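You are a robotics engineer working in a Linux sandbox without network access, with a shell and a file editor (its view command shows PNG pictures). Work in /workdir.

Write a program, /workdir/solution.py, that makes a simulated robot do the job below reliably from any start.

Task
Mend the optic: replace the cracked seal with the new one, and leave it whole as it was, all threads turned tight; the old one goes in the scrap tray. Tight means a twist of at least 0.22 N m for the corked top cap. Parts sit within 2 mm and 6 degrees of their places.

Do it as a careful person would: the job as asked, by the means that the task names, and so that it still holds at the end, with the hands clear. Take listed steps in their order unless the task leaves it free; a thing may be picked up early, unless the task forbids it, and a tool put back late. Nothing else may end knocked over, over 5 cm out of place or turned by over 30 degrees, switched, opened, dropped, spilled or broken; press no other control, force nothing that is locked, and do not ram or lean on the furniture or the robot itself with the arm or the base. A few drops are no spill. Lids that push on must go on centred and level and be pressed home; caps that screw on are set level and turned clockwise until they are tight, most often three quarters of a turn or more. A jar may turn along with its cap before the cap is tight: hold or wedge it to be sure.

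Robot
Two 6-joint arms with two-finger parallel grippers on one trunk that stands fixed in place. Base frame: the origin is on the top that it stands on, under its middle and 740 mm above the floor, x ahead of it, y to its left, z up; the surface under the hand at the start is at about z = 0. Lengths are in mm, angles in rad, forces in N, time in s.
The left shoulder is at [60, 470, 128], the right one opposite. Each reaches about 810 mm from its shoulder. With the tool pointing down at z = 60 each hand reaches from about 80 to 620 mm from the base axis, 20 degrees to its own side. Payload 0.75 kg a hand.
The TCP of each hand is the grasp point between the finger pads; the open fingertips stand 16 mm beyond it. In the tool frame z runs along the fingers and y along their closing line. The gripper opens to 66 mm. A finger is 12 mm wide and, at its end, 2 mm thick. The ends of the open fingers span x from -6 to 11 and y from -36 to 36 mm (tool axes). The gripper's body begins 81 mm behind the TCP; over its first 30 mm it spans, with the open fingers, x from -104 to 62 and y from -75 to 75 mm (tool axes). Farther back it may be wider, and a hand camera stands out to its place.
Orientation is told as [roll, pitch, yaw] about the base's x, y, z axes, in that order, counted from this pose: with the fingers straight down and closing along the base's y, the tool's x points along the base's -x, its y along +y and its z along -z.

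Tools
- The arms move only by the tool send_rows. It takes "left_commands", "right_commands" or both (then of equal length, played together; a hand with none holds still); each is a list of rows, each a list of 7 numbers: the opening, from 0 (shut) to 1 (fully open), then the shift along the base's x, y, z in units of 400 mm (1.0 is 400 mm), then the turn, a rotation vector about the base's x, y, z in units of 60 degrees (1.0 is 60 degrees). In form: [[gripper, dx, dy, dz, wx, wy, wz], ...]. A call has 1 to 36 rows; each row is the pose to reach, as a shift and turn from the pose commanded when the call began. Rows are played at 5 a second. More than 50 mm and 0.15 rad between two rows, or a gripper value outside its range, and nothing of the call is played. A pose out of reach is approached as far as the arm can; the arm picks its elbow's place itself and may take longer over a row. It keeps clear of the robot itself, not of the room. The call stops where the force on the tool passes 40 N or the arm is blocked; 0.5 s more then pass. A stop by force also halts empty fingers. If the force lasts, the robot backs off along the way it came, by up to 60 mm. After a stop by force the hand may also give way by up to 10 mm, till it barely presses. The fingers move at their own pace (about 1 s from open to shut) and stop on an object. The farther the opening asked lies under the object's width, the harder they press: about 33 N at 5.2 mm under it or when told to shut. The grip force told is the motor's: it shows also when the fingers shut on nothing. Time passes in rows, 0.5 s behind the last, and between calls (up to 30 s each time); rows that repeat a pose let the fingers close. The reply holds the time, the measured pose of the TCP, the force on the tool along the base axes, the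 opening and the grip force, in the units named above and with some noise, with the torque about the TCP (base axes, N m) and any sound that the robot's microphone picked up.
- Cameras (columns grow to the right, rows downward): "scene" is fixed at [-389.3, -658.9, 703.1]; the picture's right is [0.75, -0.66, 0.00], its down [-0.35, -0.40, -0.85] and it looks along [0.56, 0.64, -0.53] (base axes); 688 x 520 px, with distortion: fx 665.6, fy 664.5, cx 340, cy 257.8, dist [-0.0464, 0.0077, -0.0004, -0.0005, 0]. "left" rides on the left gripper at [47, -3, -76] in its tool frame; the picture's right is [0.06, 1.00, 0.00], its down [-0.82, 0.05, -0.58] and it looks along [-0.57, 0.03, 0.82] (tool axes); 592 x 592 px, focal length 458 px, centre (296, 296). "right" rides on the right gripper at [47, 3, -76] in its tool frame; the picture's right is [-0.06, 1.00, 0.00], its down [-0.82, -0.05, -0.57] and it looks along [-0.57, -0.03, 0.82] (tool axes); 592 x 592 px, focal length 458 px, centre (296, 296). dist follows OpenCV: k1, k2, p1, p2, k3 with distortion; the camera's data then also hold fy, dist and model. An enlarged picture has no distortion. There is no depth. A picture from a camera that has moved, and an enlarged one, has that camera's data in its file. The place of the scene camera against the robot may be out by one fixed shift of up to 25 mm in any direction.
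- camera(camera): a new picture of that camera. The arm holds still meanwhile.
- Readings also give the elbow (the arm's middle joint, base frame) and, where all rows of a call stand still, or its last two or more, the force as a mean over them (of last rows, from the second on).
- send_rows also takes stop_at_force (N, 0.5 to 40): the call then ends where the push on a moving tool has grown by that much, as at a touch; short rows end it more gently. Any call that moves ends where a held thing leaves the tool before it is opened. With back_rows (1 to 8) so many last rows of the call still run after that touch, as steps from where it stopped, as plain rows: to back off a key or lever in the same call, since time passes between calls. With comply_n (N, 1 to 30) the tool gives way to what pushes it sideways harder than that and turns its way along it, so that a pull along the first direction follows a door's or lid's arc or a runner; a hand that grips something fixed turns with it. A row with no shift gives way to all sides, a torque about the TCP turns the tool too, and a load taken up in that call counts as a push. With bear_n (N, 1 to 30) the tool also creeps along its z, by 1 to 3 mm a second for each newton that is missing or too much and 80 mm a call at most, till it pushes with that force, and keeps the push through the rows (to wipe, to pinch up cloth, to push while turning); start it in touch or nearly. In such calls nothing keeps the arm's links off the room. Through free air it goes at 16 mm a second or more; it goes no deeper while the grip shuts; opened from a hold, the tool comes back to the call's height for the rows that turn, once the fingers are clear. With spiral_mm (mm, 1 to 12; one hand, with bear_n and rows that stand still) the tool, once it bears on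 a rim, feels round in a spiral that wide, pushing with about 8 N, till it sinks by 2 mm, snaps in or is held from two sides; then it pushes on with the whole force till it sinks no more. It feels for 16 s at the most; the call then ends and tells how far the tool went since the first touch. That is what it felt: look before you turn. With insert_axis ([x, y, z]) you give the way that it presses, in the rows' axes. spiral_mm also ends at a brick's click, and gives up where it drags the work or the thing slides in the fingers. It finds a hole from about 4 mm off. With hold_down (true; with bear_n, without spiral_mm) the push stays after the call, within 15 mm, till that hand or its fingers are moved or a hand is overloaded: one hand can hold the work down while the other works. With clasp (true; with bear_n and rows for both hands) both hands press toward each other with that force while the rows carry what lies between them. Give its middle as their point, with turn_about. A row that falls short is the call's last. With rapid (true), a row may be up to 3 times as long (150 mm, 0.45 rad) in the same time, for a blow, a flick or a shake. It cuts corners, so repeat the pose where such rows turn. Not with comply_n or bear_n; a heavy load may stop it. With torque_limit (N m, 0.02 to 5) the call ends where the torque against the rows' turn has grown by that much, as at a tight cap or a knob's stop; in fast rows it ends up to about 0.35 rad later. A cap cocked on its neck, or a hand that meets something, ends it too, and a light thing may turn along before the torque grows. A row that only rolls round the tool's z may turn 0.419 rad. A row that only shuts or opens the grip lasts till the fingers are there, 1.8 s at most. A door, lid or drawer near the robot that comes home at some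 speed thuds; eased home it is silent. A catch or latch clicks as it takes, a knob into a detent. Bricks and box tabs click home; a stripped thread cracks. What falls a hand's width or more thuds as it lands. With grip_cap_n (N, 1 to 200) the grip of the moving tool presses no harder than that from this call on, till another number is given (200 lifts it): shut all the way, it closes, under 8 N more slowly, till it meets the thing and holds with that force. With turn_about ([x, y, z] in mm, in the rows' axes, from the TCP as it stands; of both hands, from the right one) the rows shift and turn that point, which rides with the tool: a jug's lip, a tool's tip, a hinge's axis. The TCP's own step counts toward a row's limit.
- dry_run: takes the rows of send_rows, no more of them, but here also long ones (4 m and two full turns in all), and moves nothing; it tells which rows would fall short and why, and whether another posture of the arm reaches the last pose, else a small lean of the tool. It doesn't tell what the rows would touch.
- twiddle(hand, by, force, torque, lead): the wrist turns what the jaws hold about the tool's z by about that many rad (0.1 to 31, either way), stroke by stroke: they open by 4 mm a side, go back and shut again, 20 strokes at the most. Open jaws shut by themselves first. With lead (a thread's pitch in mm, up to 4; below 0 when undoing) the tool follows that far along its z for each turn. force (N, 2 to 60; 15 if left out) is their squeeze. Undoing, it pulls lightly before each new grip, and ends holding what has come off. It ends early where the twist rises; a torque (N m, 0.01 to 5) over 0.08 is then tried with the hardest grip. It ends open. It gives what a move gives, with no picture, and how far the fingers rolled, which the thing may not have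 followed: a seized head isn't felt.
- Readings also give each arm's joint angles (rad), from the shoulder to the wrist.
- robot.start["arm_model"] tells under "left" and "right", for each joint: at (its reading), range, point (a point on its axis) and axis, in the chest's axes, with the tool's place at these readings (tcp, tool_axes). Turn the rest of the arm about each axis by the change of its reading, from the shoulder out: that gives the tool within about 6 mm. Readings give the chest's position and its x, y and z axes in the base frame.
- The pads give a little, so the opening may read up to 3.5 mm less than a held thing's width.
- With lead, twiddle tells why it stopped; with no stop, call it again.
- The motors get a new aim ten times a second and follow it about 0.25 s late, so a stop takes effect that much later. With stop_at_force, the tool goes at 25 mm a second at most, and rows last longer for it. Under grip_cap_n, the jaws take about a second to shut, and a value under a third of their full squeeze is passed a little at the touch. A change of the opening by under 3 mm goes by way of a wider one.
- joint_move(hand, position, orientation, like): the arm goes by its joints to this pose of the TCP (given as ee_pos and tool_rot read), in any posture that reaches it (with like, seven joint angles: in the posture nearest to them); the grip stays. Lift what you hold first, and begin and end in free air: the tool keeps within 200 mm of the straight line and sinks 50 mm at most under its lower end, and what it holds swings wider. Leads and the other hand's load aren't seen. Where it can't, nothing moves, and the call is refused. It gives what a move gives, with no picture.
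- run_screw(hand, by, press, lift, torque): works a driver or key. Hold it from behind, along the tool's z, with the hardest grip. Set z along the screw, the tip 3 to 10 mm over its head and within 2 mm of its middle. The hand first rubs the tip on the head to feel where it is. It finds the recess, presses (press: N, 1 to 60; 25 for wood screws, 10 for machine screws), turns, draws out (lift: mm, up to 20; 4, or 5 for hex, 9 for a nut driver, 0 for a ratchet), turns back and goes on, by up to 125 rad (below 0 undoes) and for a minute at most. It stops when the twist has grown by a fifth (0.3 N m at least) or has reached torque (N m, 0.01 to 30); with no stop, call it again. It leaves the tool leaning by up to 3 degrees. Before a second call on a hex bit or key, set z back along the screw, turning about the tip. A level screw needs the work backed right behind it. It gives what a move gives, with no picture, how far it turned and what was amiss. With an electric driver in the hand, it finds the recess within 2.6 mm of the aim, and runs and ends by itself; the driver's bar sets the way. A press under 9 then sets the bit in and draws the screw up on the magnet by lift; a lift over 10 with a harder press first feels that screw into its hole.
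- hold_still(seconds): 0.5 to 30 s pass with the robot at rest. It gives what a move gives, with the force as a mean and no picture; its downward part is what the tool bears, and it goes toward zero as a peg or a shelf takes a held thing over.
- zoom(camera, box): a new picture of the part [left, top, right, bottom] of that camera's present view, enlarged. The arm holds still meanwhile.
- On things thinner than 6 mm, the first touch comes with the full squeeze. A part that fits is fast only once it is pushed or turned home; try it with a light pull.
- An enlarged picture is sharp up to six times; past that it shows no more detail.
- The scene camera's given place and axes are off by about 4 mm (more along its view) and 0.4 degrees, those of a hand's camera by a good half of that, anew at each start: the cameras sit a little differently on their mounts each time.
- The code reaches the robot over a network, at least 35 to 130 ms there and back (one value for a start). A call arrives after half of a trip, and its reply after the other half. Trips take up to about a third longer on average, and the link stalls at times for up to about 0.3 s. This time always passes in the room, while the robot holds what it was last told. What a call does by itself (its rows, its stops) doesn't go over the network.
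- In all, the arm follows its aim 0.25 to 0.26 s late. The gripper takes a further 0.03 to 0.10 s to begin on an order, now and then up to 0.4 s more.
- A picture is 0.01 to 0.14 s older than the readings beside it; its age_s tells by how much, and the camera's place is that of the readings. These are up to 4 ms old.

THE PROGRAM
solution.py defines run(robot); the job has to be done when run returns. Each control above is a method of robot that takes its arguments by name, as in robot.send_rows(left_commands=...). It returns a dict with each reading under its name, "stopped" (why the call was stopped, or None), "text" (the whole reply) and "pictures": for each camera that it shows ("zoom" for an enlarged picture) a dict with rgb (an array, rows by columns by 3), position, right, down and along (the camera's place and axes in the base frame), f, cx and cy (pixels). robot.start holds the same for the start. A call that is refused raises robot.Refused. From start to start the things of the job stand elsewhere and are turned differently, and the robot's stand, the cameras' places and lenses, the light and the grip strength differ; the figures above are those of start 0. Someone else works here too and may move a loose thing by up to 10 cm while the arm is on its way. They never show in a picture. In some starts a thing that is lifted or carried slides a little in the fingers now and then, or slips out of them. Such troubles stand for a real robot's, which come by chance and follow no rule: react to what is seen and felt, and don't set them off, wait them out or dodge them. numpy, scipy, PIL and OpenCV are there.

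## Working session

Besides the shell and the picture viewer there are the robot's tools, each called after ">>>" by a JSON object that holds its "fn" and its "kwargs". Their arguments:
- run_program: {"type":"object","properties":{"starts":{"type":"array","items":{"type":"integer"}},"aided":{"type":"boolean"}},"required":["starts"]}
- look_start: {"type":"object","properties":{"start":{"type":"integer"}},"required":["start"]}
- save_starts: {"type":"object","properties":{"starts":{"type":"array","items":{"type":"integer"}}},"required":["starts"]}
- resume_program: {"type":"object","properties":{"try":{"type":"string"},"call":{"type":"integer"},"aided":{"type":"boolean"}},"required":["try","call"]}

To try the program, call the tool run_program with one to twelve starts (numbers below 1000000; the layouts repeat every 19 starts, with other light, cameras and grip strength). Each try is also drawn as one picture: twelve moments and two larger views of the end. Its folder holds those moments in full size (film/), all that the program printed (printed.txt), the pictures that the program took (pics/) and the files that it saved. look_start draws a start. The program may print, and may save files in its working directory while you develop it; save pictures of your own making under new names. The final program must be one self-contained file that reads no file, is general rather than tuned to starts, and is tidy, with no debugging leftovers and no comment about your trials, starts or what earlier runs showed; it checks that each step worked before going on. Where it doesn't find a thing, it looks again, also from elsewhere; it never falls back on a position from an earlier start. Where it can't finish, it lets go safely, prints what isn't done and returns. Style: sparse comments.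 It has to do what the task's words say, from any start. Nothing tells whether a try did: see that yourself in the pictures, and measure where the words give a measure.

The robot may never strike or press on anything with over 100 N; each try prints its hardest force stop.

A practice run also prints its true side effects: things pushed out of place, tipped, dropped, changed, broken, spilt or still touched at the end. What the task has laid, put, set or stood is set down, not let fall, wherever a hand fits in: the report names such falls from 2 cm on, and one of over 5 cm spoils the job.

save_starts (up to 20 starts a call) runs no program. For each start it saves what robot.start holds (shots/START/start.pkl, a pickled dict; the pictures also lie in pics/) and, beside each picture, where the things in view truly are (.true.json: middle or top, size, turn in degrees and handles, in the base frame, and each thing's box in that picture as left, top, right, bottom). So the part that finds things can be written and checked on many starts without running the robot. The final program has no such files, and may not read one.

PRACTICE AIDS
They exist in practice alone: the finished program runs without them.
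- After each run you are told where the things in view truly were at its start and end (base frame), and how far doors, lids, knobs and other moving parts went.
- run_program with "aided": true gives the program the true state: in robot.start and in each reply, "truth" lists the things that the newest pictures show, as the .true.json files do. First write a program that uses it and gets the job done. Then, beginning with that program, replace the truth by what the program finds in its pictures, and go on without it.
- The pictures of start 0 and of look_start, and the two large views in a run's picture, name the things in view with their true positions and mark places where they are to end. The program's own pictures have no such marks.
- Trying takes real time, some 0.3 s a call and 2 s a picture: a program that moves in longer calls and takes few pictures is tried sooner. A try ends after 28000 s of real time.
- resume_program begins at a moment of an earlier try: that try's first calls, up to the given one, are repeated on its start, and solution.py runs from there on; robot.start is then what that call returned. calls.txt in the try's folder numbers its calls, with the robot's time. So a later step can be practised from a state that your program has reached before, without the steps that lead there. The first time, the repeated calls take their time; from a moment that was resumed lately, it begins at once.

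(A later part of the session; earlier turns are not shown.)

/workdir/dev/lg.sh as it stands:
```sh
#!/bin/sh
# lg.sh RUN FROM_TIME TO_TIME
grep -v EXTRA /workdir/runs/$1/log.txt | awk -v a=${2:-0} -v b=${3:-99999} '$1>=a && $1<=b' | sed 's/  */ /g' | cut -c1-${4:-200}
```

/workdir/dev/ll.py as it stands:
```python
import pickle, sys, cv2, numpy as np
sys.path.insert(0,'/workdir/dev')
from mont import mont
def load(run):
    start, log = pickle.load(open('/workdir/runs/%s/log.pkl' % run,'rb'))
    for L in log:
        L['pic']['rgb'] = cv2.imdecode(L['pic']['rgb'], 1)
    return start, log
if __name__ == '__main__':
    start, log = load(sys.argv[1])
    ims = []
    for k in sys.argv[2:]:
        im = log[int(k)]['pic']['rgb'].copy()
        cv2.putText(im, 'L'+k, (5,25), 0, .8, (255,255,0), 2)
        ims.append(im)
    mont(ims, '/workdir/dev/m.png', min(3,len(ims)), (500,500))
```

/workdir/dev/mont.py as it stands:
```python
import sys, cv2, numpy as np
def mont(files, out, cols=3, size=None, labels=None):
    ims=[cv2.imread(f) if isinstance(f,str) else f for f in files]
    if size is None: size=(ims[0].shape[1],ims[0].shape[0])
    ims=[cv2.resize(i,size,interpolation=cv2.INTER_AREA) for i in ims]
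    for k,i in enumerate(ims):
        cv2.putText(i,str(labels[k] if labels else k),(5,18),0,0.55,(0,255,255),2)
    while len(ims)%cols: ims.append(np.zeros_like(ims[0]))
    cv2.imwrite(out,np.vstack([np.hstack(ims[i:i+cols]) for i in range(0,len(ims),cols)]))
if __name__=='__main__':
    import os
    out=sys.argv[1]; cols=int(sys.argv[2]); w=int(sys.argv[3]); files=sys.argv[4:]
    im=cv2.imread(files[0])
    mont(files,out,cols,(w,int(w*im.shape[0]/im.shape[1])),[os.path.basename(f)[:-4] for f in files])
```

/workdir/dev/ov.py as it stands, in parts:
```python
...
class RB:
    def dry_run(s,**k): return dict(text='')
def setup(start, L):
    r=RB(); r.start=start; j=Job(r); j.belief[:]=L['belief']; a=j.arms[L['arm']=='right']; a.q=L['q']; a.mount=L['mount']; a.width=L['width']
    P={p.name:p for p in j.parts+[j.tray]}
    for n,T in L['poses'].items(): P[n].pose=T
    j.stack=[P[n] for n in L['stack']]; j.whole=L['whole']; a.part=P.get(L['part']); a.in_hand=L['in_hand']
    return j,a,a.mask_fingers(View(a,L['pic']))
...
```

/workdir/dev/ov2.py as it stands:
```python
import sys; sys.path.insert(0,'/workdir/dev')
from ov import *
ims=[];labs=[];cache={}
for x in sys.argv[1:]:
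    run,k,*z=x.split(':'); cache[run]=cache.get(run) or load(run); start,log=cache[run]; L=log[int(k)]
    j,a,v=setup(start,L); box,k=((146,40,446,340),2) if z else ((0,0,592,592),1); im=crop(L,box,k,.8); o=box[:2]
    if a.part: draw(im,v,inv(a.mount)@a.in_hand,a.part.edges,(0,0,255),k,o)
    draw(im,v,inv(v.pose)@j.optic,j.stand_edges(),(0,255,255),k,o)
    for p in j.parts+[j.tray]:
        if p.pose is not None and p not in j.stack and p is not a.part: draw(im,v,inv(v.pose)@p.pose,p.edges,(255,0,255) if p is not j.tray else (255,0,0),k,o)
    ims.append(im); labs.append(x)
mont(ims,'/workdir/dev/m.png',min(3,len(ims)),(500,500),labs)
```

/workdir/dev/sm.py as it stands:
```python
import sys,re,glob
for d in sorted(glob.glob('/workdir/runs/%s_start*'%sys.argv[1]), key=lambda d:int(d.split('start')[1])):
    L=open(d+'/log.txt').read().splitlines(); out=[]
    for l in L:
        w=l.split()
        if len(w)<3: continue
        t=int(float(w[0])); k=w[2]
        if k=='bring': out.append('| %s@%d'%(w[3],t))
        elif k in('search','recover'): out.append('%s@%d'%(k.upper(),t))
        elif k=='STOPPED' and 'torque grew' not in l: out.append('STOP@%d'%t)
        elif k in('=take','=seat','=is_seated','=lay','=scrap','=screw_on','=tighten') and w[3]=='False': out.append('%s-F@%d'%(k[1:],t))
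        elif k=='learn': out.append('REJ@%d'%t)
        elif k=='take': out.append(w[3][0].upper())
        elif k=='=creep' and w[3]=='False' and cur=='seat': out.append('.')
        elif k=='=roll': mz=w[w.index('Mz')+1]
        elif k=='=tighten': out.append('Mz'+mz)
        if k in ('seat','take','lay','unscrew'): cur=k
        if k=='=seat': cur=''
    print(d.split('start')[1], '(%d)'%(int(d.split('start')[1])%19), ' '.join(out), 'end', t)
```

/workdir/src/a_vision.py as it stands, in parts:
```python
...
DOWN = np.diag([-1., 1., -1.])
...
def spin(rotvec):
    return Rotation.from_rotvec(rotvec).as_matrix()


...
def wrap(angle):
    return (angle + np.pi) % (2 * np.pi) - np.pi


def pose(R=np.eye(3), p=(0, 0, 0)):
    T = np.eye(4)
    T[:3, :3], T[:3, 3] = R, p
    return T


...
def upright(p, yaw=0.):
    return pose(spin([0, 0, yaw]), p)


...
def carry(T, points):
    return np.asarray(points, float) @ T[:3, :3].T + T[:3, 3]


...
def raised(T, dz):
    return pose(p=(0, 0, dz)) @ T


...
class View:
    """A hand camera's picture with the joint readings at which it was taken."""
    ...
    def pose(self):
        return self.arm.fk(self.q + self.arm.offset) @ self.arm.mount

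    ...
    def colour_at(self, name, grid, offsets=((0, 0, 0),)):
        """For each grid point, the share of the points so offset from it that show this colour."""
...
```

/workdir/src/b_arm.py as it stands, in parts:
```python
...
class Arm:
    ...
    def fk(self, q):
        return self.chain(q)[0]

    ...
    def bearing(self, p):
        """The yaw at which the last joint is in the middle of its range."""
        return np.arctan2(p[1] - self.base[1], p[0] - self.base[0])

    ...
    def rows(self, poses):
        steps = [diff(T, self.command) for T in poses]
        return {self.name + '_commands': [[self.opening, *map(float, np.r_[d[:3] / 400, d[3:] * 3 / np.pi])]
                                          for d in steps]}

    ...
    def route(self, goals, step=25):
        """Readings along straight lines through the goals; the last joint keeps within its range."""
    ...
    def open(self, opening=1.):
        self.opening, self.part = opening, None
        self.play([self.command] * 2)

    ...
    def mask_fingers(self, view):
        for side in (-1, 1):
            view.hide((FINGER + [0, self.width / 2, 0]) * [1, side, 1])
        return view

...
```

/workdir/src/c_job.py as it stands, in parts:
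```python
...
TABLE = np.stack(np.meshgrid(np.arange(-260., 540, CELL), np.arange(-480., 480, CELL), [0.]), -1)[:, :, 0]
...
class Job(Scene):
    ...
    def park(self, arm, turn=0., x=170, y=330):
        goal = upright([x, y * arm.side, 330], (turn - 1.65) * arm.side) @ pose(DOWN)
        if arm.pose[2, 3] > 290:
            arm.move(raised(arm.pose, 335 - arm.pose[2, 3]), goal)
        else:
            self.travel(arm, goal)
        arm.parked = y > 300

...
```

>>> {"fn": "run_program", "kwargs": {"starts": [38,40,41,42,44,45,46,48,50,51,52,53], "aided": true}}

```text
start 38: the program ran to its end; ended at 642 s after 373 calls; force stops 0; side effects: none; picture: runs/027_start38/film.png
truly, at the start (base frame, mm): seal middle [32.0, -137.0, 6.0], turned -40.0 degrees; sight tube middle [140.0, -40.0, 99.0], turned -90.0 degrees; corked top cap middle [140.0, -40.0, 140.0], turned -90.0 degrees; cracked seal middle [140.0, -40.0, 76.0], turned -90.0 degrees; leaflet middle [349.0, -240.0, 133.0], turned -85.0 degrees; scrap tray middle [120.0, 210.0, 14.0], turned -86.0 degrees
truly, at the end (base frame, mm): seal middle [140.0, -41.0, 75.0], turned -56.0 degrees; sight tube middle [139.0, -41.0, 99.0], turned -79.0 degrees; corked top cap middle [140.0, -40.0, 140.0], turned -120.0 degrees; cracked seal middle [117.0, 213.0, 10.0], turned -18.0 degrees; scrap tray top [120.0, 210.0, 4.0], turned -86.0 degrees; leaflet middle [349.0, -240.0, 133.0], turned -85.0 degrees; scrap tray middle [120.0, 210.0, 14.0], turned -86.0 degrees
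The optic is mended.

start 40: the program ran to its end; ended at 660 s after 371 calls; force stops 0; side effects: none; picture: runs/027_start40/film.png
truly, at the start (base frame, mm): seal middle [182.0, -175.0, 6.0], turned 64.0 degrees; sight tube middle [140.0, -40.0, 99.0], turned -90.0 degrees; corked top cap middle [140.0, -40.0, 140.0], turned -90.0 degrees; cracked seal middle [140.0, -40.0, 76.0], turned -90.0 degrees; scrap tray top [120.0, 210.0, 4.0], turned -86.0 degrees; leaflet middle [402.0, -165.0, 133.0], turned -77.0 degrees; scrap tray middle [120.0, 210.0, 14.0], turned -86.0 degrees
truly, at the end (base frame, mm): seal middle [139.0, -40.0, 75.0], turned 66.0 degrees; sight tube middle [139.0, -40.0, 99.0], turned -101.0 degrees; corked top cap middle [140.0, -40.0, 140.0], turned -151.0 degrees; cracked seal middle [121.0, 211.0, 10.0], turned -156.0 degrees; scrap tray top [120.0, 210.0, 4.0], turned -86.0 degrees; scrap tray middle [120.0, 210.0, 14.0], turned -86.0 degrees; leaflet middle [402.0, -165.0, 133.0], turned -77.0 degrees
The optic is mended.

start 41: the program ran to its end; ended at 653 s after 391 calls; force stops 0; side effects: none; picture: runs/027_start41/film.png
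truly, at the start (base frame, mm): seal middle [168.0, 172.0, 6.0], turned -38.0 degrees; sight tube middle [160.0, 40.0, 99.0], turned 90.0 degrees; corked top cap middle [160.0, 40.0, 140.0], turned 90.0 degrees; cracked seal middle [160.0, 40.0, 76.0], turned 90.0 degrees; scrap tray middle [180.0, -210.0, 14.0], turned 94.0 degrees
truly, at the end (base frame, mm): seal middle [160.0, 40.0, 75.0], turned -54.0 degrees; sight tube middle [159.0, 39.0, 99.0], turned 65.0 degrees; corked top cap middle [160.0, 40.0, 140.0], turned -19.0 degrees; cracked seal middle [180.0, -212.0, 10.0], turned 19.0 degrees; scrap tray top [180.0, -210.0, 4.0], turned 94.0 degrees; scrap tray middle [180.0, -210.0, 14.0], turned 94.0 degrees
The optic is mended.

start 42: the program ran to its end; ended at 613 s after 376 calls; force stops 0; side effects: none; picture: runs/027_start42/film.png
truly, at the start (base frame, mm): seal middle [136.0, -262.0, 6.0], turned -176.0 degrees; sight tube middle [140.0, -40.0, 99.0], turned -90.0 degrees; corked top cap middle [140.0, -40.0, 140.0], turned -90.0 degrees; cracked seal middle [140.0, -40.0, 76.0], turned -90.0 degrees; scrap tray top [120.0, 210.0, 4.0], turned -86.0 degrees; leaflet middle [364.0, -64.0, 133.0], turned -75.0 degrees
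truly, at the end (base frame, mm): seal middle [140.0, -40.0, 75.0], turned -169.0 degrees; sight tube middle [139.0, -39.0, 99.0], turned -33.0 degrees; corked top cap middle [140.0, -40.0, 140.0], turned 21.0 degrees; cracked seal middle [119.0, 213.0, 10.0], turned -18.0 degrees; scrap tray top [120.0, 210.0, 4.0], turned -86.0 degrees; scrap tray middle [120.0, 210.0, 14.0], turned -86.0 degrees; leaflet middle [364.0, -64.0, 133.0], turned -75.0 degrees
The optic is mended.

start 44: the program ran to its end; ended at 657 s after 379 calls; force stops 0; side effects: none; picture: runs/027_start44/film.png
truly, at the start (base frame, mm): seal middle [165.0, -180.0, 6.0], turned -43.0 degrees; sight tube middle [140.0, -40.0, 99.0], turned -90.0 degrees; corked top cap middle [140.0, -40.0, 140.0], turned -90.0 degrees; cracked seal middle [140.0, -40.0, 76.0], turned -90.0 degrees; scrap tray top [120.0, 210.0, 4.0], turned -86.0 degrees; leaflet middle [345.0, -243.0, 133.0], turned -97.0 degrees; scrap tray middle [120.0, 210.0, 14.0], turned -86.0 degrees
truly, at the end (base frame, mm): seal middle [140.0, -40.0, 75.0], turned -34.0 degrees; sight tube middle [140.0, -39.0, 99.0], turned -131.0 degrees; corked top cap middle [140.0, -40.0, 140.0], turned 58.0 degrees; cracked seal middle [117.0, 212.0, 10.0], turned -18.0 degrees; scrap tray top [120.0, 210.0, 4.0], turned -86.0 degrees; leaflet middle [384.0, -247.0, 133.0], turned -106.0 degrees; scrap tray middle [120.0, 210.0, 14.0], turned -86.0 degrees
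The optic is mended.

start 45: the program ran to its end; ended at 857 s after 515 calls; force stops 0; side effects: none; picture: runs/027_start45/film.png
truly, at the start (base frame, mm): seal middle [138.0, 65.0, 6.0], turned 39.0 degrees; sight tube middle [10.0, 90.0, 99.0], turned 90.0 degrees; corked top cap middle [10.0, 90.0, 140.0], turned 90.0 degrees; cracked seal middle [10.0, 90.0, 76.0], turned 90.0 degrees; scrap tray top [30.0, -160.0, 4.0], turned 94.0 degrees
truly, at the end (base frame, mm): seal middle [10.0, 89.0, 75.0], turned -82.0 degrees; sight tube middle [10.0, 89.0, 99.0], turned 11.0 degrees; corked top cap middle [10.0, 90.0, 140.0], turned 94.0 degrees; cracked seal middle [33.0, -162.0, 10.0], turned -114.0 degrees; scrap tray top [30.0, -160.0, 4.0], turned 94.0 degrees; scrap tray middle [30.0, -160.0, 14.0], turned 94.0 degrees
The optic is mended.

start 46: the program ran to its end; ended at 640 s after 386 calls; force stops 0; side effects: none; picture: runs/027_start46/film.png
truly, at the start (base frame, mm): seal middle [52.0, -153.0, 6.0], turned 88.0 degrees; sight tube middle [140.0, -40.0, 99.0], turned -90.0 degrees; corked top cap middle [140.0, -40.0, 140.0], turned -90.0 degrees; cracked seal middle [140.0, -40.0, 76.0], turned -90.0 degrees; scrap tray top [120.0, 210.0, 4.0], turned -86.0 degrees; leaflet middle [370.0, -233.0, 133.0], turned -89.0 degrees; scrap tray middle [120.0, 210.0, 14.0], turned -86.0 degrees
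truly, at the end (base frame, mm): seal middle [140.0, -41.0, 75.0], turned 62.0 degrees; sight tube middle [140.0, -41.0, 99.0], turned -127.0 degrees; corked top cap middle [140.0, -40.0, 140.0], turned 131.0 degrees; cracked seal middle [115.0, 210.0, 10.0], turned -30.0 degrees; scrap tray top [120.0, 210.0, 4.0], turned -86.0 degrees; leaflet middle [370.0, -233.0, 133.0], turned -89.0 degrees; scrap tray middle [120.0, 210.0, 14.0], turned -86.0 degrees
The optic is mended.

start 48: the program ran to its end; ended at 595 s after 346 calls; force stops 0; side effects: none; picture: runs/027_start48/film.png
truly, at the start (base frame, mm): seal middle [95.0, -160.0, 6.0], turned 118.0 degrees; sight tube middle [140.0, -40.0, 99.0], turned -90.0 degrees; corked top cap middle [140.0, -40.0, 140.0], turned -90.0 degrees; cracked seal middle [140.0, -40.0, 76.0], turned -90.0 degrees; scrap tray top [120.0, 210.0, 4.0], turned -86.0 degrees; leaflet middle [378.0, -148.0, 133.0], turned -111.0 degrees; scrap tray middle [120.0, 210.0, 14.0], turned -86.0 degrees
truly, at the end (base frame, mm): seal middle [140.0, -40.0, 75.0], turned 112.0 degrees; sight tube middle [140.0, -40.0, 99.0], turned 155.0 degrees; corked top cap middle [140.0, -40.0, 140.0], turned -93.0 degrees; cracked seal middle [118.0, 210.0, 10.0], turned -27.0 degrees; scrap tray top [120.0, 210.0, 4.0], turned -86.0 degrees; scrap tray middle [120.0, 210.0, 14.0], turned -86.0 degrees; leaflet middle [378.0, -148.0, 133.0], turned -111.0 degrees
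The optic is mended.

start 50: the program ran to its end; ended at 356 s after 205 calls; force stops 0; side effects: none; picture: runs/027_start50/film.png
truly, at the start (base frame, mm): seal middle [3.0, -271.0, 6.0], turned -155.0 degrees; sight tube middle [140.0, -40.0, 99.0], turned -90.0 degrees; corked top cap middle [140.0, -40.0, 140.0], turned -90.0 degrees; cracked seal middle [140.0, -40.0, 76.0], turned -90.0 degrees; scrap tray top [120.0, 210.0, 4.0], turned -86.0 degrees; leaflet middle [434.0, -154.0, 133.0], turned -94.0 degrees
truly, at the end (base frame, mm): seal middle [-3.0, -366.0, 6.0], turned -149.0 degrees; sight tube middle [230.0, -143.0, 21.0], turned -108.0 degrees; corked top cap middle [99.0, -165.0, 20.0], turned 80.0 degrees; cracked seal middle [118.0, 210.0, 10.0], turned -21.0 degrees; scrap tray top [120.0, 210.0, 4.0], turned -86.0 degrees; scrap tray middle [120.0, 210.0, 14.0], turned -86.0 degrees; leaflet middle [434.0, -154.0, 133.0], turned -94.0 degrees
Stopped: the new seal is out of reach. Not done: fit the new seal, fit the tube, screw the cap tight.

start 51: the program ran to its end; ended at 370 s after 211 calls; force stops 0; side effects: none; picture: runs/027_start51/film.png
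truly, at the start (base frame, mm): seal middle [49.0, -205.0, 6.0], turned 100.0 degrees; sight tube middle [140.0, -90.0, 99.0], turned -90.0 degrees; corked top cap middle [140.0, -90.0, 140.0], turned -90.0 degrees; cracked seal middle [140.0, -90.0, 76.0], turned -90.0 degrees; scrap tray top [120.0, 160.0, 4.0], turned -86.0 degrees; leaflet middle [362.0, -221.0, 133.0], turned -87.0 degrees
truly, at the end (base frame, mm): seal middle [49.0, -205.0, 6.0], turned 100.0 degrees; sight tube middle [191.0, 38.0, 21.0], turned -137.0 degrees; corked top cap middle [193.0, -215.0, 20.0], turned 39.0 degrees; cracked seal middle [31.0, 44.0, 6.0], turned -166.0 degrees; scrap tray top [120.0, 160.0, 4.0], turned -86.0 degrees; leaflet middle [362.0, -221.0, 133.0], turned -87.0 degrees; scrap tray middle [120.0, 160.0, 14.0], turned -86.0 degrees
Stopped: the cracked seal is out of reach. Not done: scrap the cracked seal, fit the new seal, fit the tube, screw the cap tight.

start 52: the program ran to its end; ended at 588 s after 355 calls; force stops 0; side effects: none; picture: runs/027_start52/film.png
truly, at the start (base frame, mm): seal middle [226.0, -159.0, 6.0], turned 178.0 degrees; sight tube middle [140.0, -40.0, 99.0], turned -90.0 degrees; corked top cap middle [140.0, -40.0, 140.0], turned -90.0 degrees; cracked seal middle [140.0, -40.0, 76.0], turned -90.0 degrees; scrap tray top [120.0, 210.0, 4.0], turned -86.0 degrees; leaflet middle [422.0, -172.0, 133.0], turned -77.0 degrees; scrap tray middle [120.0, 210.0, 14.0], turned -86.0 degrees
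truly, at the end (base frame, mm): seal middle [140.0, -40.0, 75.0], turned -152.0 degrees; sight tube middle [140.0, -40.0, 99.0], turned -79.0 degrees; corked top cap middle [140.0, -40.0, 140.0], turned 23.0 degrees; cracked seal middle [119.0, 210.0, 10.0], turned -18.0 degrees; scrap tray top [120.0, 210.0, 4.0], turned -86.0 degrees; scrap tray middle [120.0, 210.0, 14.0], turned -86.0 degrees; leaflet middle [422.0, -172.0, 133.0], turned -77.0 degrees
The optic is mended.

start 53: the program ran to its end; ended at 563 s after 326 calls; force stops 0; side effects: none; picture: runs/027_start53/film.png
truly, at the start (base frame, mm): seal middle [175.0, 134.0, 6.0], turned -33.0 degrees; sight tube middle [140.0, 10.0, 99.0], turned -90.0 degrees; corked top cap middle [140.0, 10.0, 140.0], turned -90.0 degrees; cracked seal middle [140.0, 10.0, 76.0], turned -90.0 degrees; scrap tray top [120.0, 260.0, 4.0], turned -86.0 degrees; scrap tray middle [120.0, 260.0, 14.0], turned -86.0 degrees
truly, at the end (base frame, mm): seal middle [140.0, 9.0, 75.0], turned -42.0 degrees; sight tube middle [141.0, 9.0, 99.0], turned -101.0 degrees; corked top cap middle [140.0, 10.0, 140.0], turned 19.0 degrees; cracked seal middle [120.0, 258.0, 10.0], turned -129.0 degrees; scrap tray top [120.0, 260.0, 4.0], turned -86.0 degrees; scrap tray middle [120.0, 260.0, 14.0], turned -86.0 degrees; leaflet middle [425.0, -113.0, 133.0], turned -109.0 degrees
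The optic is mended.
```

```bash
cd /workdir && python dev/sm.py 027; dev/lg.sh 027_start51 262 372 170 | grep -v "=goto\|=creep"; python - <<'E'
import sys; sys.path.insert(0,'dev')
from ll import load
s,log=load('027_start44')
for k,L in enumerate(log):
    t=L['truth'].get('leaflet')
    if t: print(k,L['call'],t['centre'],t['yaw'],end=' | ')
E
```

```text
38 (0) | cap@27 R | tube@234 R | cracked@275 L take-F@314 L | new@370 R . | tube@436 R . | cap@483 R . Mz0.54 end 642
40 (2) | cap@25 R | tube@208 R | cracked@253 L | new@321 R . | tube@389 R . | cap@442 R SEARCH@448 take-F@476 R . Mz0.54 end 659
41 (3) | cap@24 L | tube@217 L | cracked@257 R | new@324 L take-F@345 L SEARCH@347 take-F@368 L . | tube@420 L . | cap@472 L . Mz0.62 end 652
42 (4) | cap@23 R | tube@222 R | cracked@260 L take-F@302 L | new@348 R . | tube@410 R . | cap@454 R . Mz0.55 end 612
44 (6) | cap@25 R | tube@235 R | cracked@274 L | new@337 R . | tube@401 L SEARCH@416 take-F@440 L . | cap@496 R . Mz0.52 end 657
45 (7) | cap@24 L | tube@225 L | cracked@274 L R | new@388 L . | tube@450 L . | cap@499 L . Mz0.68 end 857
46 (8) | cap@26 R | tube@237 R | cracked@283 L | new@341 R . | tube@402 R . | cap@457 R . Mz0.53 end 640
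48 (10) | cap@25 R | tube@218 R | cracked@267 L | new@330 R . | tube@386 R . | cap@429 R . Mz0.73 end 595
50 (12) | cap@24 R | tube@210 R | cracked@252 L | new@310 R SEARCH@326 take-F@348 end 355
51 (13) | cap@24 R | tube@229 R | cracked@271 R L take-F@335 L SEARCH@337 take-F@361 end 369
52 (14) | cap@26 R | tube@214 R | cracked@257 L | new@317 R . | tube@380 R . | cap@435 R take-F@440 R . Mz0.57 end 587
53 (15) | cap@25 L | tube@200 L | cracked@246 L | new@301 L . | tube@348 L . | cap@402 L . Mz0.61 end 562
 271.9 c150 =lay True 
 271.9 c151 =look L16 [] hand[193.4 40. 88. ] optic[144.7 -90.7] 
 271.9 c151 =find True tube [0.88] [196. 36.6 18.9] t0.0 TRUE[191. 38. 21.] t0
 271.9 c151 =sight True 
 271.9 c151 =lay_aside True 
 271.9 c151 bring cracked seal 
 271.9 c151 take right cracked seal
 271.9 c151 approach right 
 277.0 c153 =travel right [140. -83.3 165. ] yaw 123 miss [-2.6 1.6 1.2]
 277.0 c154 =look L17 [0.92] hand[137.3 -81.7 166.3] optic[144.6 -91.1] 
 277.0 c154 =approach 
 277.0 c154 =sight True cracked seal [0.79] off[ 0.3 0.3 -0.7] [144.8 -90.7 74.8] t1.6 TRUE[140. -90. 76.] t0
 281.5 c157 =look L18 [0.77] hand[143.3 -86.3 97.8] optic[144.7 -91. ] 
 281.5 c157 =sight True cracked seal [0.79] off[-0.1 0.6 0.3] [144.6 -90.3 75.8] t1.1 TRUE[140. -90. 76.] t0
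 288.9 c162 =close w 40.0
 294.9 c167 =look L19 [0.92, 0.95] hand[144.2 -84.4 165.8] optic[144.8 -91. ] held[ 4.4 -0.1 19.1] t0.6 -> [147. -87.3 152.1] t2.3 TRUE[142. -86. 152.] t3
 294.9 c167 =take True 
 294.9 c167 lay_aside right 
 294.9 c167 lay right [124. 24. 0.]
 300.8 c168 =travel right [126.7 27.3 44.1] yaw 48 miss [-0.2 -0.8 -3.7]
 300.8 c169 =look L20 [0.96] hand[126.5 26.4 40.4] optic[144.8 -91. ] held[ 4.5 -0.1 18.8] t1.0 -> [123.7 23. 27.1] t0.8 TRUE[119. 24. 26.] t0
 313.2 c178 =lay True 
 313.2 c179 =look L21 [] hand[127.4 28.3 85.6] optic[144.8 -91. ] 
 313.2 c179 =find True cracked seal [0.95] [125.9 24.1 5.7] t0.0 TRUE[121. 25. 6.] t0
 313.2 c179 =sight True 
 313.2 c179 =lay_aside True 
 313.2 c179 take left cracked seal
 321.9 c182 =travel right [ 170. -330. 330.] yaw 94 miss [ 0.2 -1.1 -0.8]
 328.3 c184 =travel left [123.4 21. 85. ] yaw -127 miss [-0.2 0.3 -1.5]
 328.3 c185 =look L22 [] hand[123.2 21.2 83.5] optic[144.8 -90.9] 
 328.3 c185 =find True cracked seal [0.96] [119.6 29.6 3.1] t0.0 TRUE[121. 25. 6.] t0
 328.3 c185 =sight True 
 332.1 c188 =look L23 [] hand[117.1 24.1 27. ] optic[142.4 -90. ] 
 332.1 c188 =find False cracked seal [0.0] [119.6 29.6 3.1] t0.0 TRUE[31. 44. 6.] t0
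 332.1 c188 =sight False 
 335.3 c190 =take False 
 335.3 c190 take left cracked seal
 337.3 c191 =travel left [117.8 26.1 85. ] yaw -116 miss [ 1.2 0.6 -0.7]
 337.3 c192 =look L24 [] hand[119. 26.7 84.3] optic[142.4 -90. ] 
 337.3 c192 =find False cracked seal [0.0] [119.6 29.6 3.1] t0.0 TRUE[31. 44. 6.] t0
 337.3 c192 =sight False 
 337.3 c192 search cracked seal
 345.2 c195 =travel left [170. 330. 330.] yaw -94 miss [-1.3 -1.7 1.5]
 346.9 c197 =look L25 [] hand[169.9 330. 329.5] optic[142.4 -90. ] 
 349.6 c199 =look L26 [] hand[170.5 330.9 330.6] optic[142.4 -90. ] 
 353.1 c201 =look L27 [] hand[170.2 329.4 328.7] optic[142.4 -90. ] 
 354.9 c203 =look L28 [] hand[ 170.5 -329.4 329.7] optic[142.4 -90. ] 
 357.7 c205 =look L29 [] hand[ 170.2 -330.1 329.5] optic[142.4 -90. ] 
 361.2 c207 =look L30 [] hand[ 170.7 -329.7 329.4] optic[142.4 -90. ] 
 361.2 c207 =find True cracked seal [0.12, 0.66, 0.64, 0.28, 0.4, 0.37] [32.9 43.2 5.4] t0.0 TRUE[31. 44. 6.] t0
 361.2 c207 =search 
 361.2 c207 =take False 
 361.2 c207 withdraw
 369.4 c211 dq [ 0.4 -0.9 1.8 -2.5 -0.7 1. 0.2 0.5 -0.3 -1.6 0.1 0.9]
0 4 [345.0, -243.0, 133.0] -97.0 | 1 6 [345.0, -243.0, 133.0] -97.0 | 2 8 [345.0, -243.0, 133.0] -97.0 | 3 10 [345.0, -243.0, 133.0] -97.0 | 4 12 [345.0, -243.0, 133.0] -97.0 | 5 14 [345.0, -243.0, 133.0] -97.0 | 6 17 [345.0, -243.0, 133.0] -97.0 | 7 19 [345.0, -243.0, 133.0] -97.0 | 8 22 [345.0, -243.0, 133.0] -97.0 | 9 119 [345.0, -243.0, 133.0] -97.0 | 10 121 [345.0, -243.0, 133.0] -97.0 | 11 131 [345.0, -243.0, 133.0] -97.0 | 12 134 [345.0, -243.0, 133.0] -97.0 | 13 137 [345.0, -243.0, 133.0] -97.0 | 14 147 [345.0, -243.0, 133.0] -97.0 | 15 149 [345.0, -243.0, 133.0] -97.0 | 16 160 [345.0, -243.0, 133.0] -97.0 | 17 166 [345.0, -243.0, 133.0] -97.0 | 18 168 [345.0, -243.0, 133.0] -97.0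 | 19 171 [345.0, -243.0, 133.0] -97.0 | 20 183 [345.0, -243.0, 133.0] -97.0 | 21 185 [345.0, -243.0, 133.0] -97.0 | 22 187 [345.0, -243.0, 133.0] -97.0 | 23 199 [345.0, -243.0, 133.0] -97.0 | 24 204 [345.0, -243.0, 133.0] -97.0 | 25 207 [345.0, -243.0, 133.0] -97.0 | 26 219 [345.0, -243.0, 133.0] -97.0 | 27 222 [345.0, -243.0, 133.0] -97.0 | 28 228 [345.0, -243.0, 133.0] -97.0 | 29 237 [345.0, -243.0, 133.0] -97.0 | 30 240 [345.0, -243.0, 133.0] -97.0 | 31 246 [345.0, -243.0, 133.0] -97.0 | 32 251 [345.0, -243.0, 133.0] -97.0 | 33 253 [345.0, -243.0, 133.0] -97.0 | 34 255 [345.0, -243.0, 133.0] -97.0 | 35 257 [345.0, -243.0, 133.0] -97.0 | 36 259 [345.0, -243.0, 133.0] -97.0 | 37 261 [345.0, -243.0, 133.0] -97.0 | 38 264 [365.0, -243.0, 133.0] -101.0 | 39 269 [380.0, -246.0, 133.0] -105.0 | 40 283 [384.0, -247.0, 133.0] -106.0 | 41 286 [384.0, -247.0, 133.0] -106.0 | 42 290 [384.0, -247.0, 133.0] -106.0 | 43 298 [384.0, -247.0, 133.0] -106.0 | 44 301 [384.0, -247.0, 133.0] -106.0 | 45 306 [384.0, -247.0, 133.0] -106.0 | 46 309 [384.0, -247.0, 133.0] -106.0 | 47 322 [384.0, -247.0, 133.0] -106.0 | 48 325 [384.0, -247.0, 133.0] -106.0 | 49 327 [384.0, -247.0, 133.0] -106.0 | 50 333 [384.0, -247.0, 133.0] -106.0 | 51 374 [384.0, -247.0, 133.0] -106.0 | 
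```

View /workdir/runs/027_start51/film.png

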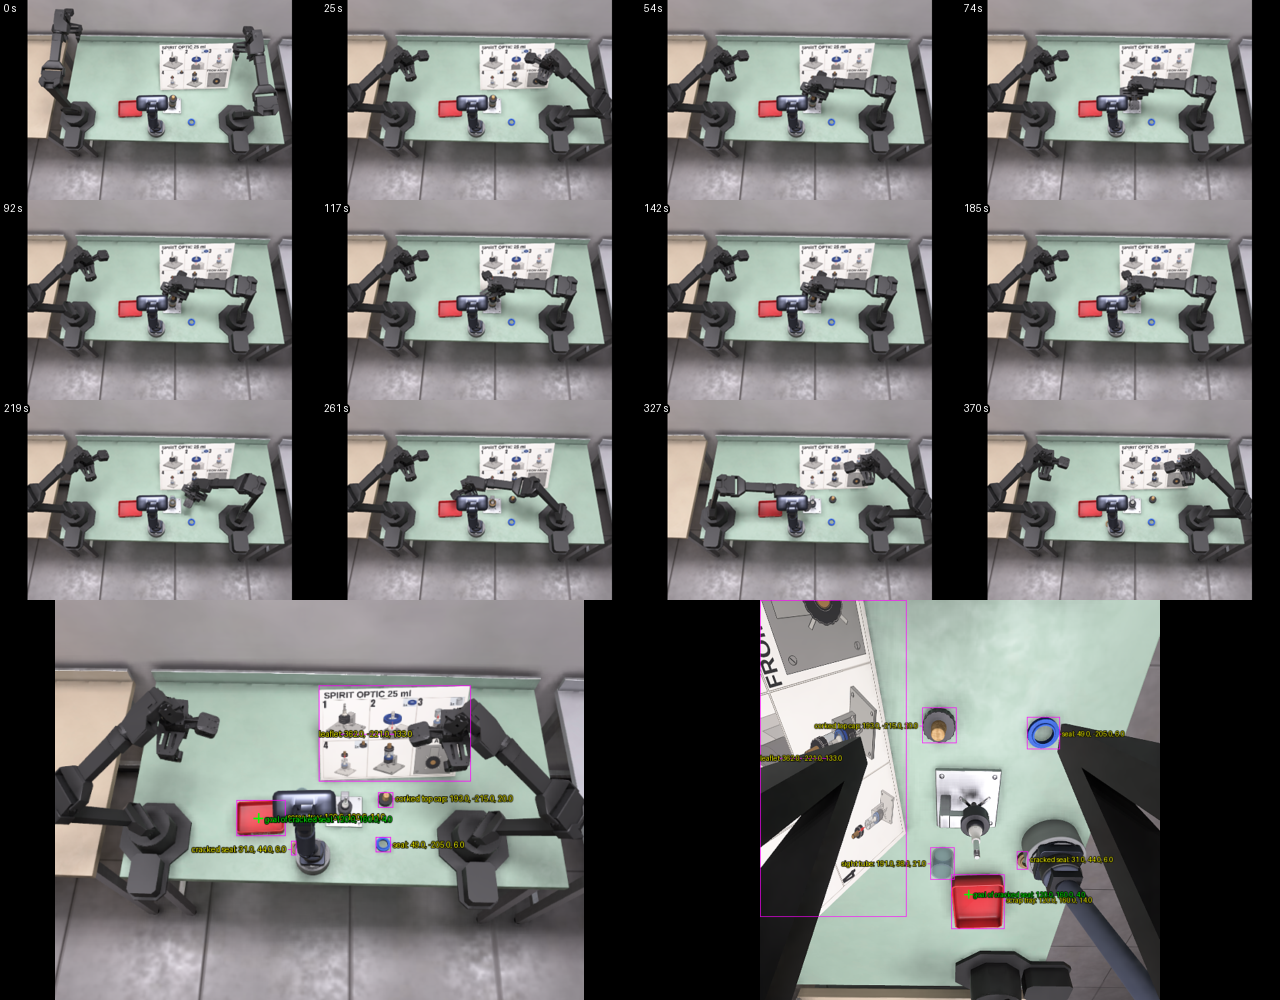

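```bash
cd /workdir && dev/lg.sh 027_start44 401 475 170 | grep -v "=look L3[0-7]\|=sight\|=approach"; python dev/ov2.py 027_start44:38 027_start44:39 027_start44:34 027_start51:25 027_start51:26 027_start50:28
```

```text
 401.6 c240 =is_seated True 
 401.6 c240 =fit_on True 
 401.6 c240 bring tube 
 401.6 c240 take left tube
 410.3 c243 =travel right [ 170. -330. 330.] yaw 94 miss [ 1.1 -1.2 0.8]
 416.4 c245 =travel left [237.2 49.3 85. ] yaw 178 miss [-1. -0.8 -4. ]
 416.4 c246 =find False tube [0.0, 0.23] [241.2 49.2 20.6] t0.0 TRUE[328. 15. 21.] t0
 416.4 c246 search tube
 424.6 c249 =travel left [170. 330. 330.] yaw -94 miss [-0. -0.2 2.3]
 440.2 c261 =find True tube [0.0, 0.0, 0.0, 0.0, 0.0, 0.95] [322.3 22.4 13.7] t0.0 TRUE[328. 15. 21.] t0
 440.2 c261 =search 
 440.2 c261 =take False 
 440.2 c261 take left tube
 448.9 c263 =travel left [324.9 19.4 85. ] yaw -48 miss [-3.2 -0.9 -0.7]
 448.9 c264 =look L38 [] hand[321.8 18.5 84.3] optic[134.3 -31.1] 
 448.9 c264 =find True tube [0.99] [321.5 21.7 19.5] t0.0 TRUE[328. 15. 21.] t0
 452.5 c267 =creep True to 75.0 at [322.2 18.9 73.4] 
 452.5 c267 =goto True [-1.9 0. -1.6 0.9 0.5 -0.3]
 454.4 c268 =goto True [ 0.3 -2.1 11.6 0.2 -0.2 -0. ]
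 454.4 c269 =look L39 [] hand[325.5 14.9 38.1] optic[134.4 -31.3] 
 454.4 c269 =find True tube [0.96] [322.3 21.2 20.3] t0.0 TRUE[328. 15. 21.] t0
 456.1 c270 =goto True [-0.5 0.4 10.8 0.6 -0.1 -0.1]
 463.0 c276 =creep True to 27.3 at [325.1 18.4 27.6] 
 465.0 c277 =close w 39.2
 469.5 c281 =creep True to 33.6 at [327. 18.8 32.5] 
 471.4 c283 =look L40 [1.0] hand[328.4 21. 52.7] optic[134.7 -31.5] held[ 3.9 0. 28.4] t0.8 -> [326.2 23.7 45.3] t0.3 TRUE[332. 18. 46.] t1
 471.4 c283 =take True 
 471.4 c283 fit_on left
 471.4 c283 seat left -1.2232378289389876 78
 471.4 c283 approach left 
```

View /workdir/dev/m.png

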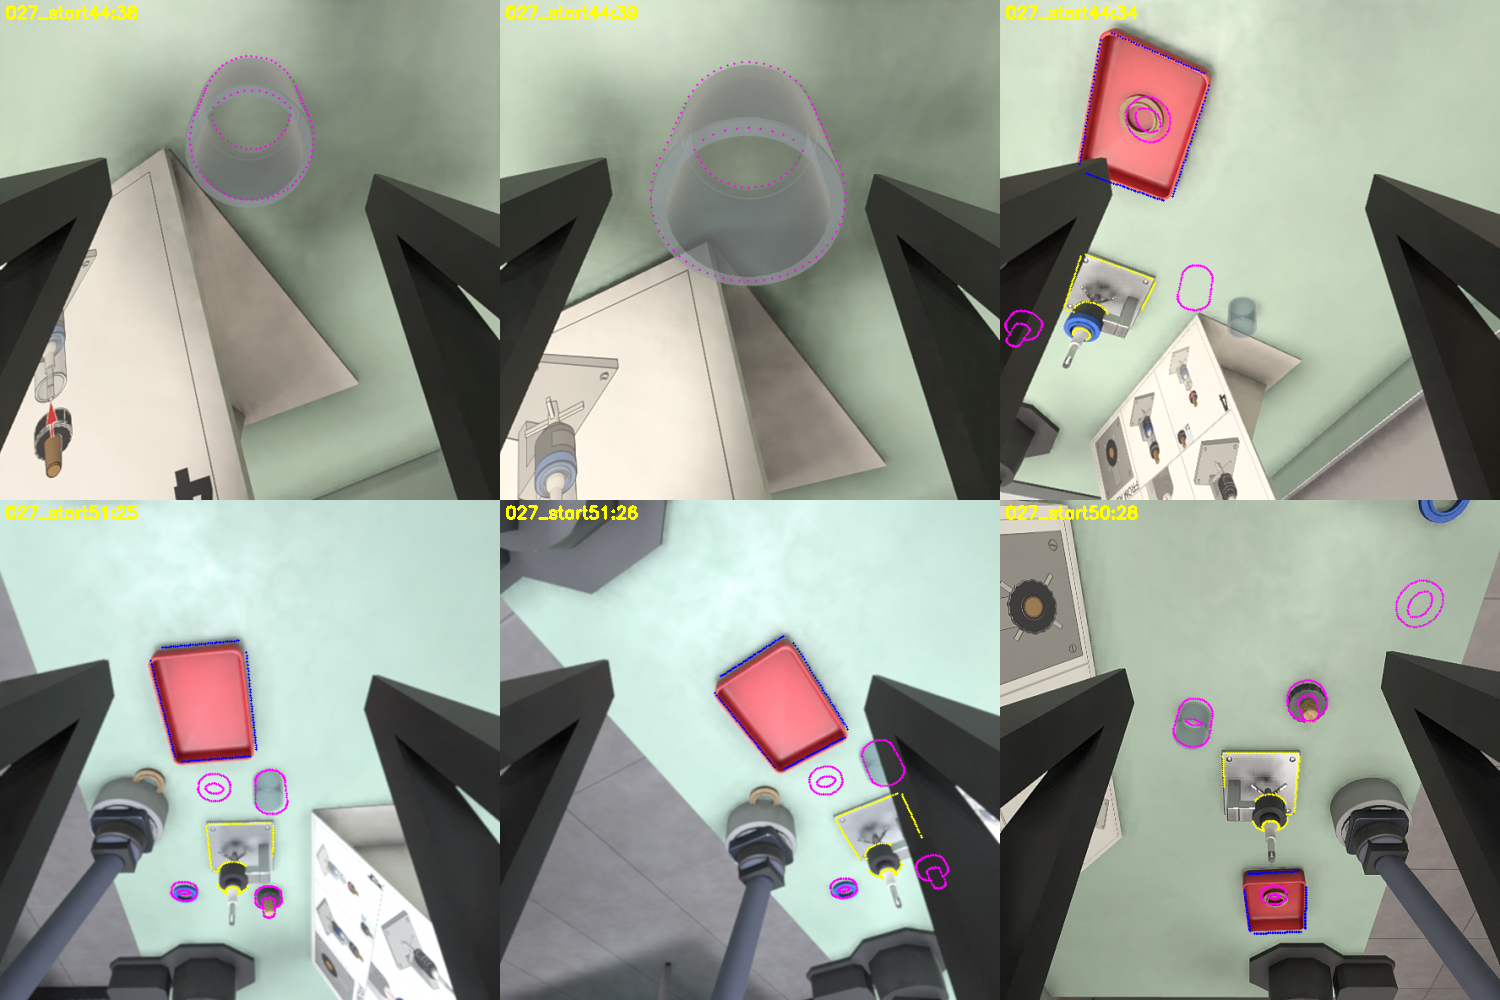

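```bash
cd /workdir && python - <<'E'
import json
for t in json.load(open('shots/6/pics/000_scene.true.json')) if 0 else []: pass
import glob
f=glob.glob('shots/6/**/*scene*.true.json',recursive=True)[0]; d=json.load(open(f)); print([t for t in (d if isinstance(d,list) else d.get('things',d)) if t['name']=='leaflet'])
E
cat > dev/t14.py <<'E'
import sys,glob,os; sys.path.insert(0,'/workdir/dev')
from ov import *
ims=[];labs=[]; D={}
for run in [os.path.basename(d) for p in sys.argv[1:] for d in sorted(glob.glob('runs/%s*'%p))]:
    start,log=load(run)
    j,a,v=setup(start,log[6]); views=[]
    for L in log[:6]:
        a=j.arms[L['arm']=='right']; a.q=L['q']; a.mount=L['mount']; a.width=L['width']; views.append(a.mask_fingers(View(a,L['pic'])))
    bare = np.max([view.colour_at('table', TABLE) for view in views], 0) > .5
    pale = np.max([view.colour_at('pale', TABLE) for view in views], 0) > .5
    im=np.uint8(np.dstack([pale*255,bare*160,pale*255])); im=cv2.resize(im,None,fx=2,fy=2)
    px=lambda p:(int((p[0]+260)/2),int((p[1]+480)/2))
    t=[l['truth']['leaflet'] for l in log if 'leaflet' in l['truth']]
    if t: cv2.polylines(im,[np.int32([px(p) for p in carry(upright(t[0]['centre'],np.radians(t[0]['yaw'])),[[210,96,0],[210,-96,0],[-210,-96,0],[-210,96,0]])])],1,(0,255,255),2)
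    ims.append(im[::-1].copy()); labs.append(run[-2:])
mont(ims,'dev/m.png',6,(260,312),labs)
E
python dev/t14.py 027 026
```

```text
[{'name': 'leaflet', 'centre': [345.0, -243.0, 133.0], 'size': [420.0, 193.0, 265.0], 'yaw': -97.0, 'tilt': 0, 'foot_top_z': [0.0, 265.0], 'box': [413, 123, 690, 449]}]
```

View /workdir/dev/m.png

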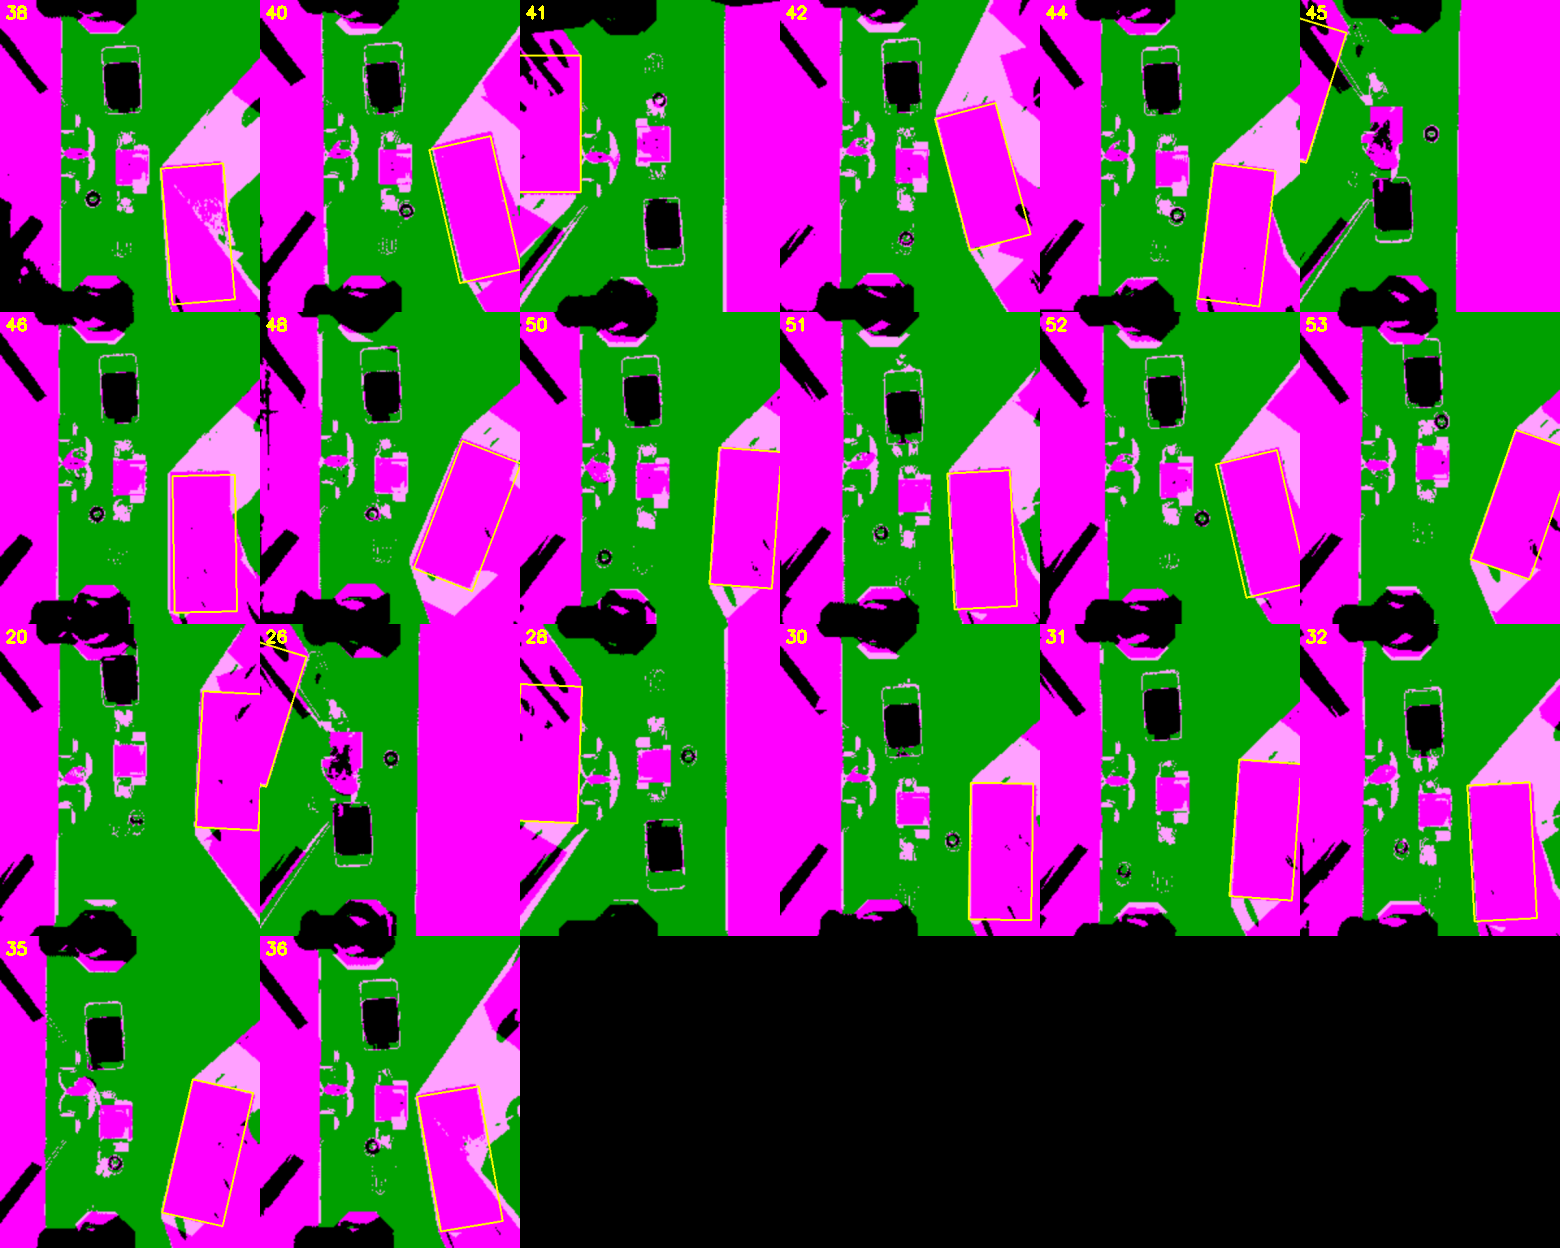

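```bash
cd /workdir && cat > dev/x_dry.py <<'E'

def run(robot):
    job = Job(robot)
    for arm in job.arms: job.park(arm)
    out = open('dry.txt', 'w'); texts = open('texts.txt', 'w')
    for arm, pts in ((job.arms[0], [(31, 44), (56, 0), (0, 56), (-38, 42), (75, 10), (25, 72), (-20, 75)]), (job.arms[1], [(-3, -366), (60, -355), (150, -400), (31, 44), (0, -340)])):
        for p in pts:
            print(arm.name, p, file=out)
            for pitch in (0, .3, .6, -.3, -.6):
                line = ''
                for tw in np.linspace(-2.8, 2.8, 13):
                    yaw = arm.bearing(p) + tw
                    G = upright([*p, 1.5], yaw) @ pose(DOWN) @ pose(spin([0, pitch, 0])) @ pose(p=(-4, 0, -16 - 6 * abs(pitch)))
                    mid = upright([170, 200 * arm.side, 250], arm.bearing([170, 200 * arm.side]) + tw) @ pose(DOWN)
                    try:
                        path = arm.route([mid, raised(G, 120), G], 100)
                        k = np.linspace(0, len(path) - 1, 9).astype(int)
                        t = robot.dry_run(**arm.rows([arm.fk(path[i]) for i in k]))['text']
                    except Exception as e:
                        t = 'EXC ' + repr(e)
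                    print(arm.name, p, pitch, round(tw, 2), t, file=texts)
                    line += ' %4s' % ('E' if 'EXC' in t else '.' if 'short' in t else int(np.degrees(wrap(yaw))))
                print('  %4.1f' % pitch, line, file=out, flush=True)
E
cat src/a_vision.py src/b_arm.py src/c_job.py dev/x_dry.py > solution.py
```

```text
(no output)
```

>>> {"fn": "run_program", "kwargs": {"starts": [13], "aided": true}}

```text
start 13: the program ran to its end; ended at 106 s after 782 calls; force stops 0; side effects: none; picture: runs/028_start13/film.png
truly, at the start (base frame, mm): seal middle [49.0, -205.0, 6.0], turned 100.0 degrees; sight tube middle [140.0, -90.0, 99.0], turned -90.0 degrees; corked top cap middle [140.0, -90.0, 140.0], turned -90.0 degrees; cracked seal middle [140.0, -90.0, 76.0], turned -90.0 degrees; scrap tray top [120.0, 160.0, 4.0], turned -86.0 degrees; leaflet middle [362.0, -221.0, 133.0], turned -87.0 degrees
truly, at the end (base frame, mm): seal middle [49.0, -205.0, 6.0], turned 100.0 degrees; sight tube middle [140.0, -90.0, 99.0], turned -90.0 degrees; corked top cap middle [140.0, -90.0, 140.0], turned -90.0 degrees; cracked seal middle [140.0, -90.0, 76.0], turned -90.0 degrees; scrap tray top [120.0, 160.0, 4.0], turned -86.0 degrees; leaflet middle [362.0, -221.0, 133.0], turned -87.0 degrees; scrap tray middle [120.0, 160.0, 14.0], turned -86.0 degrees
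```

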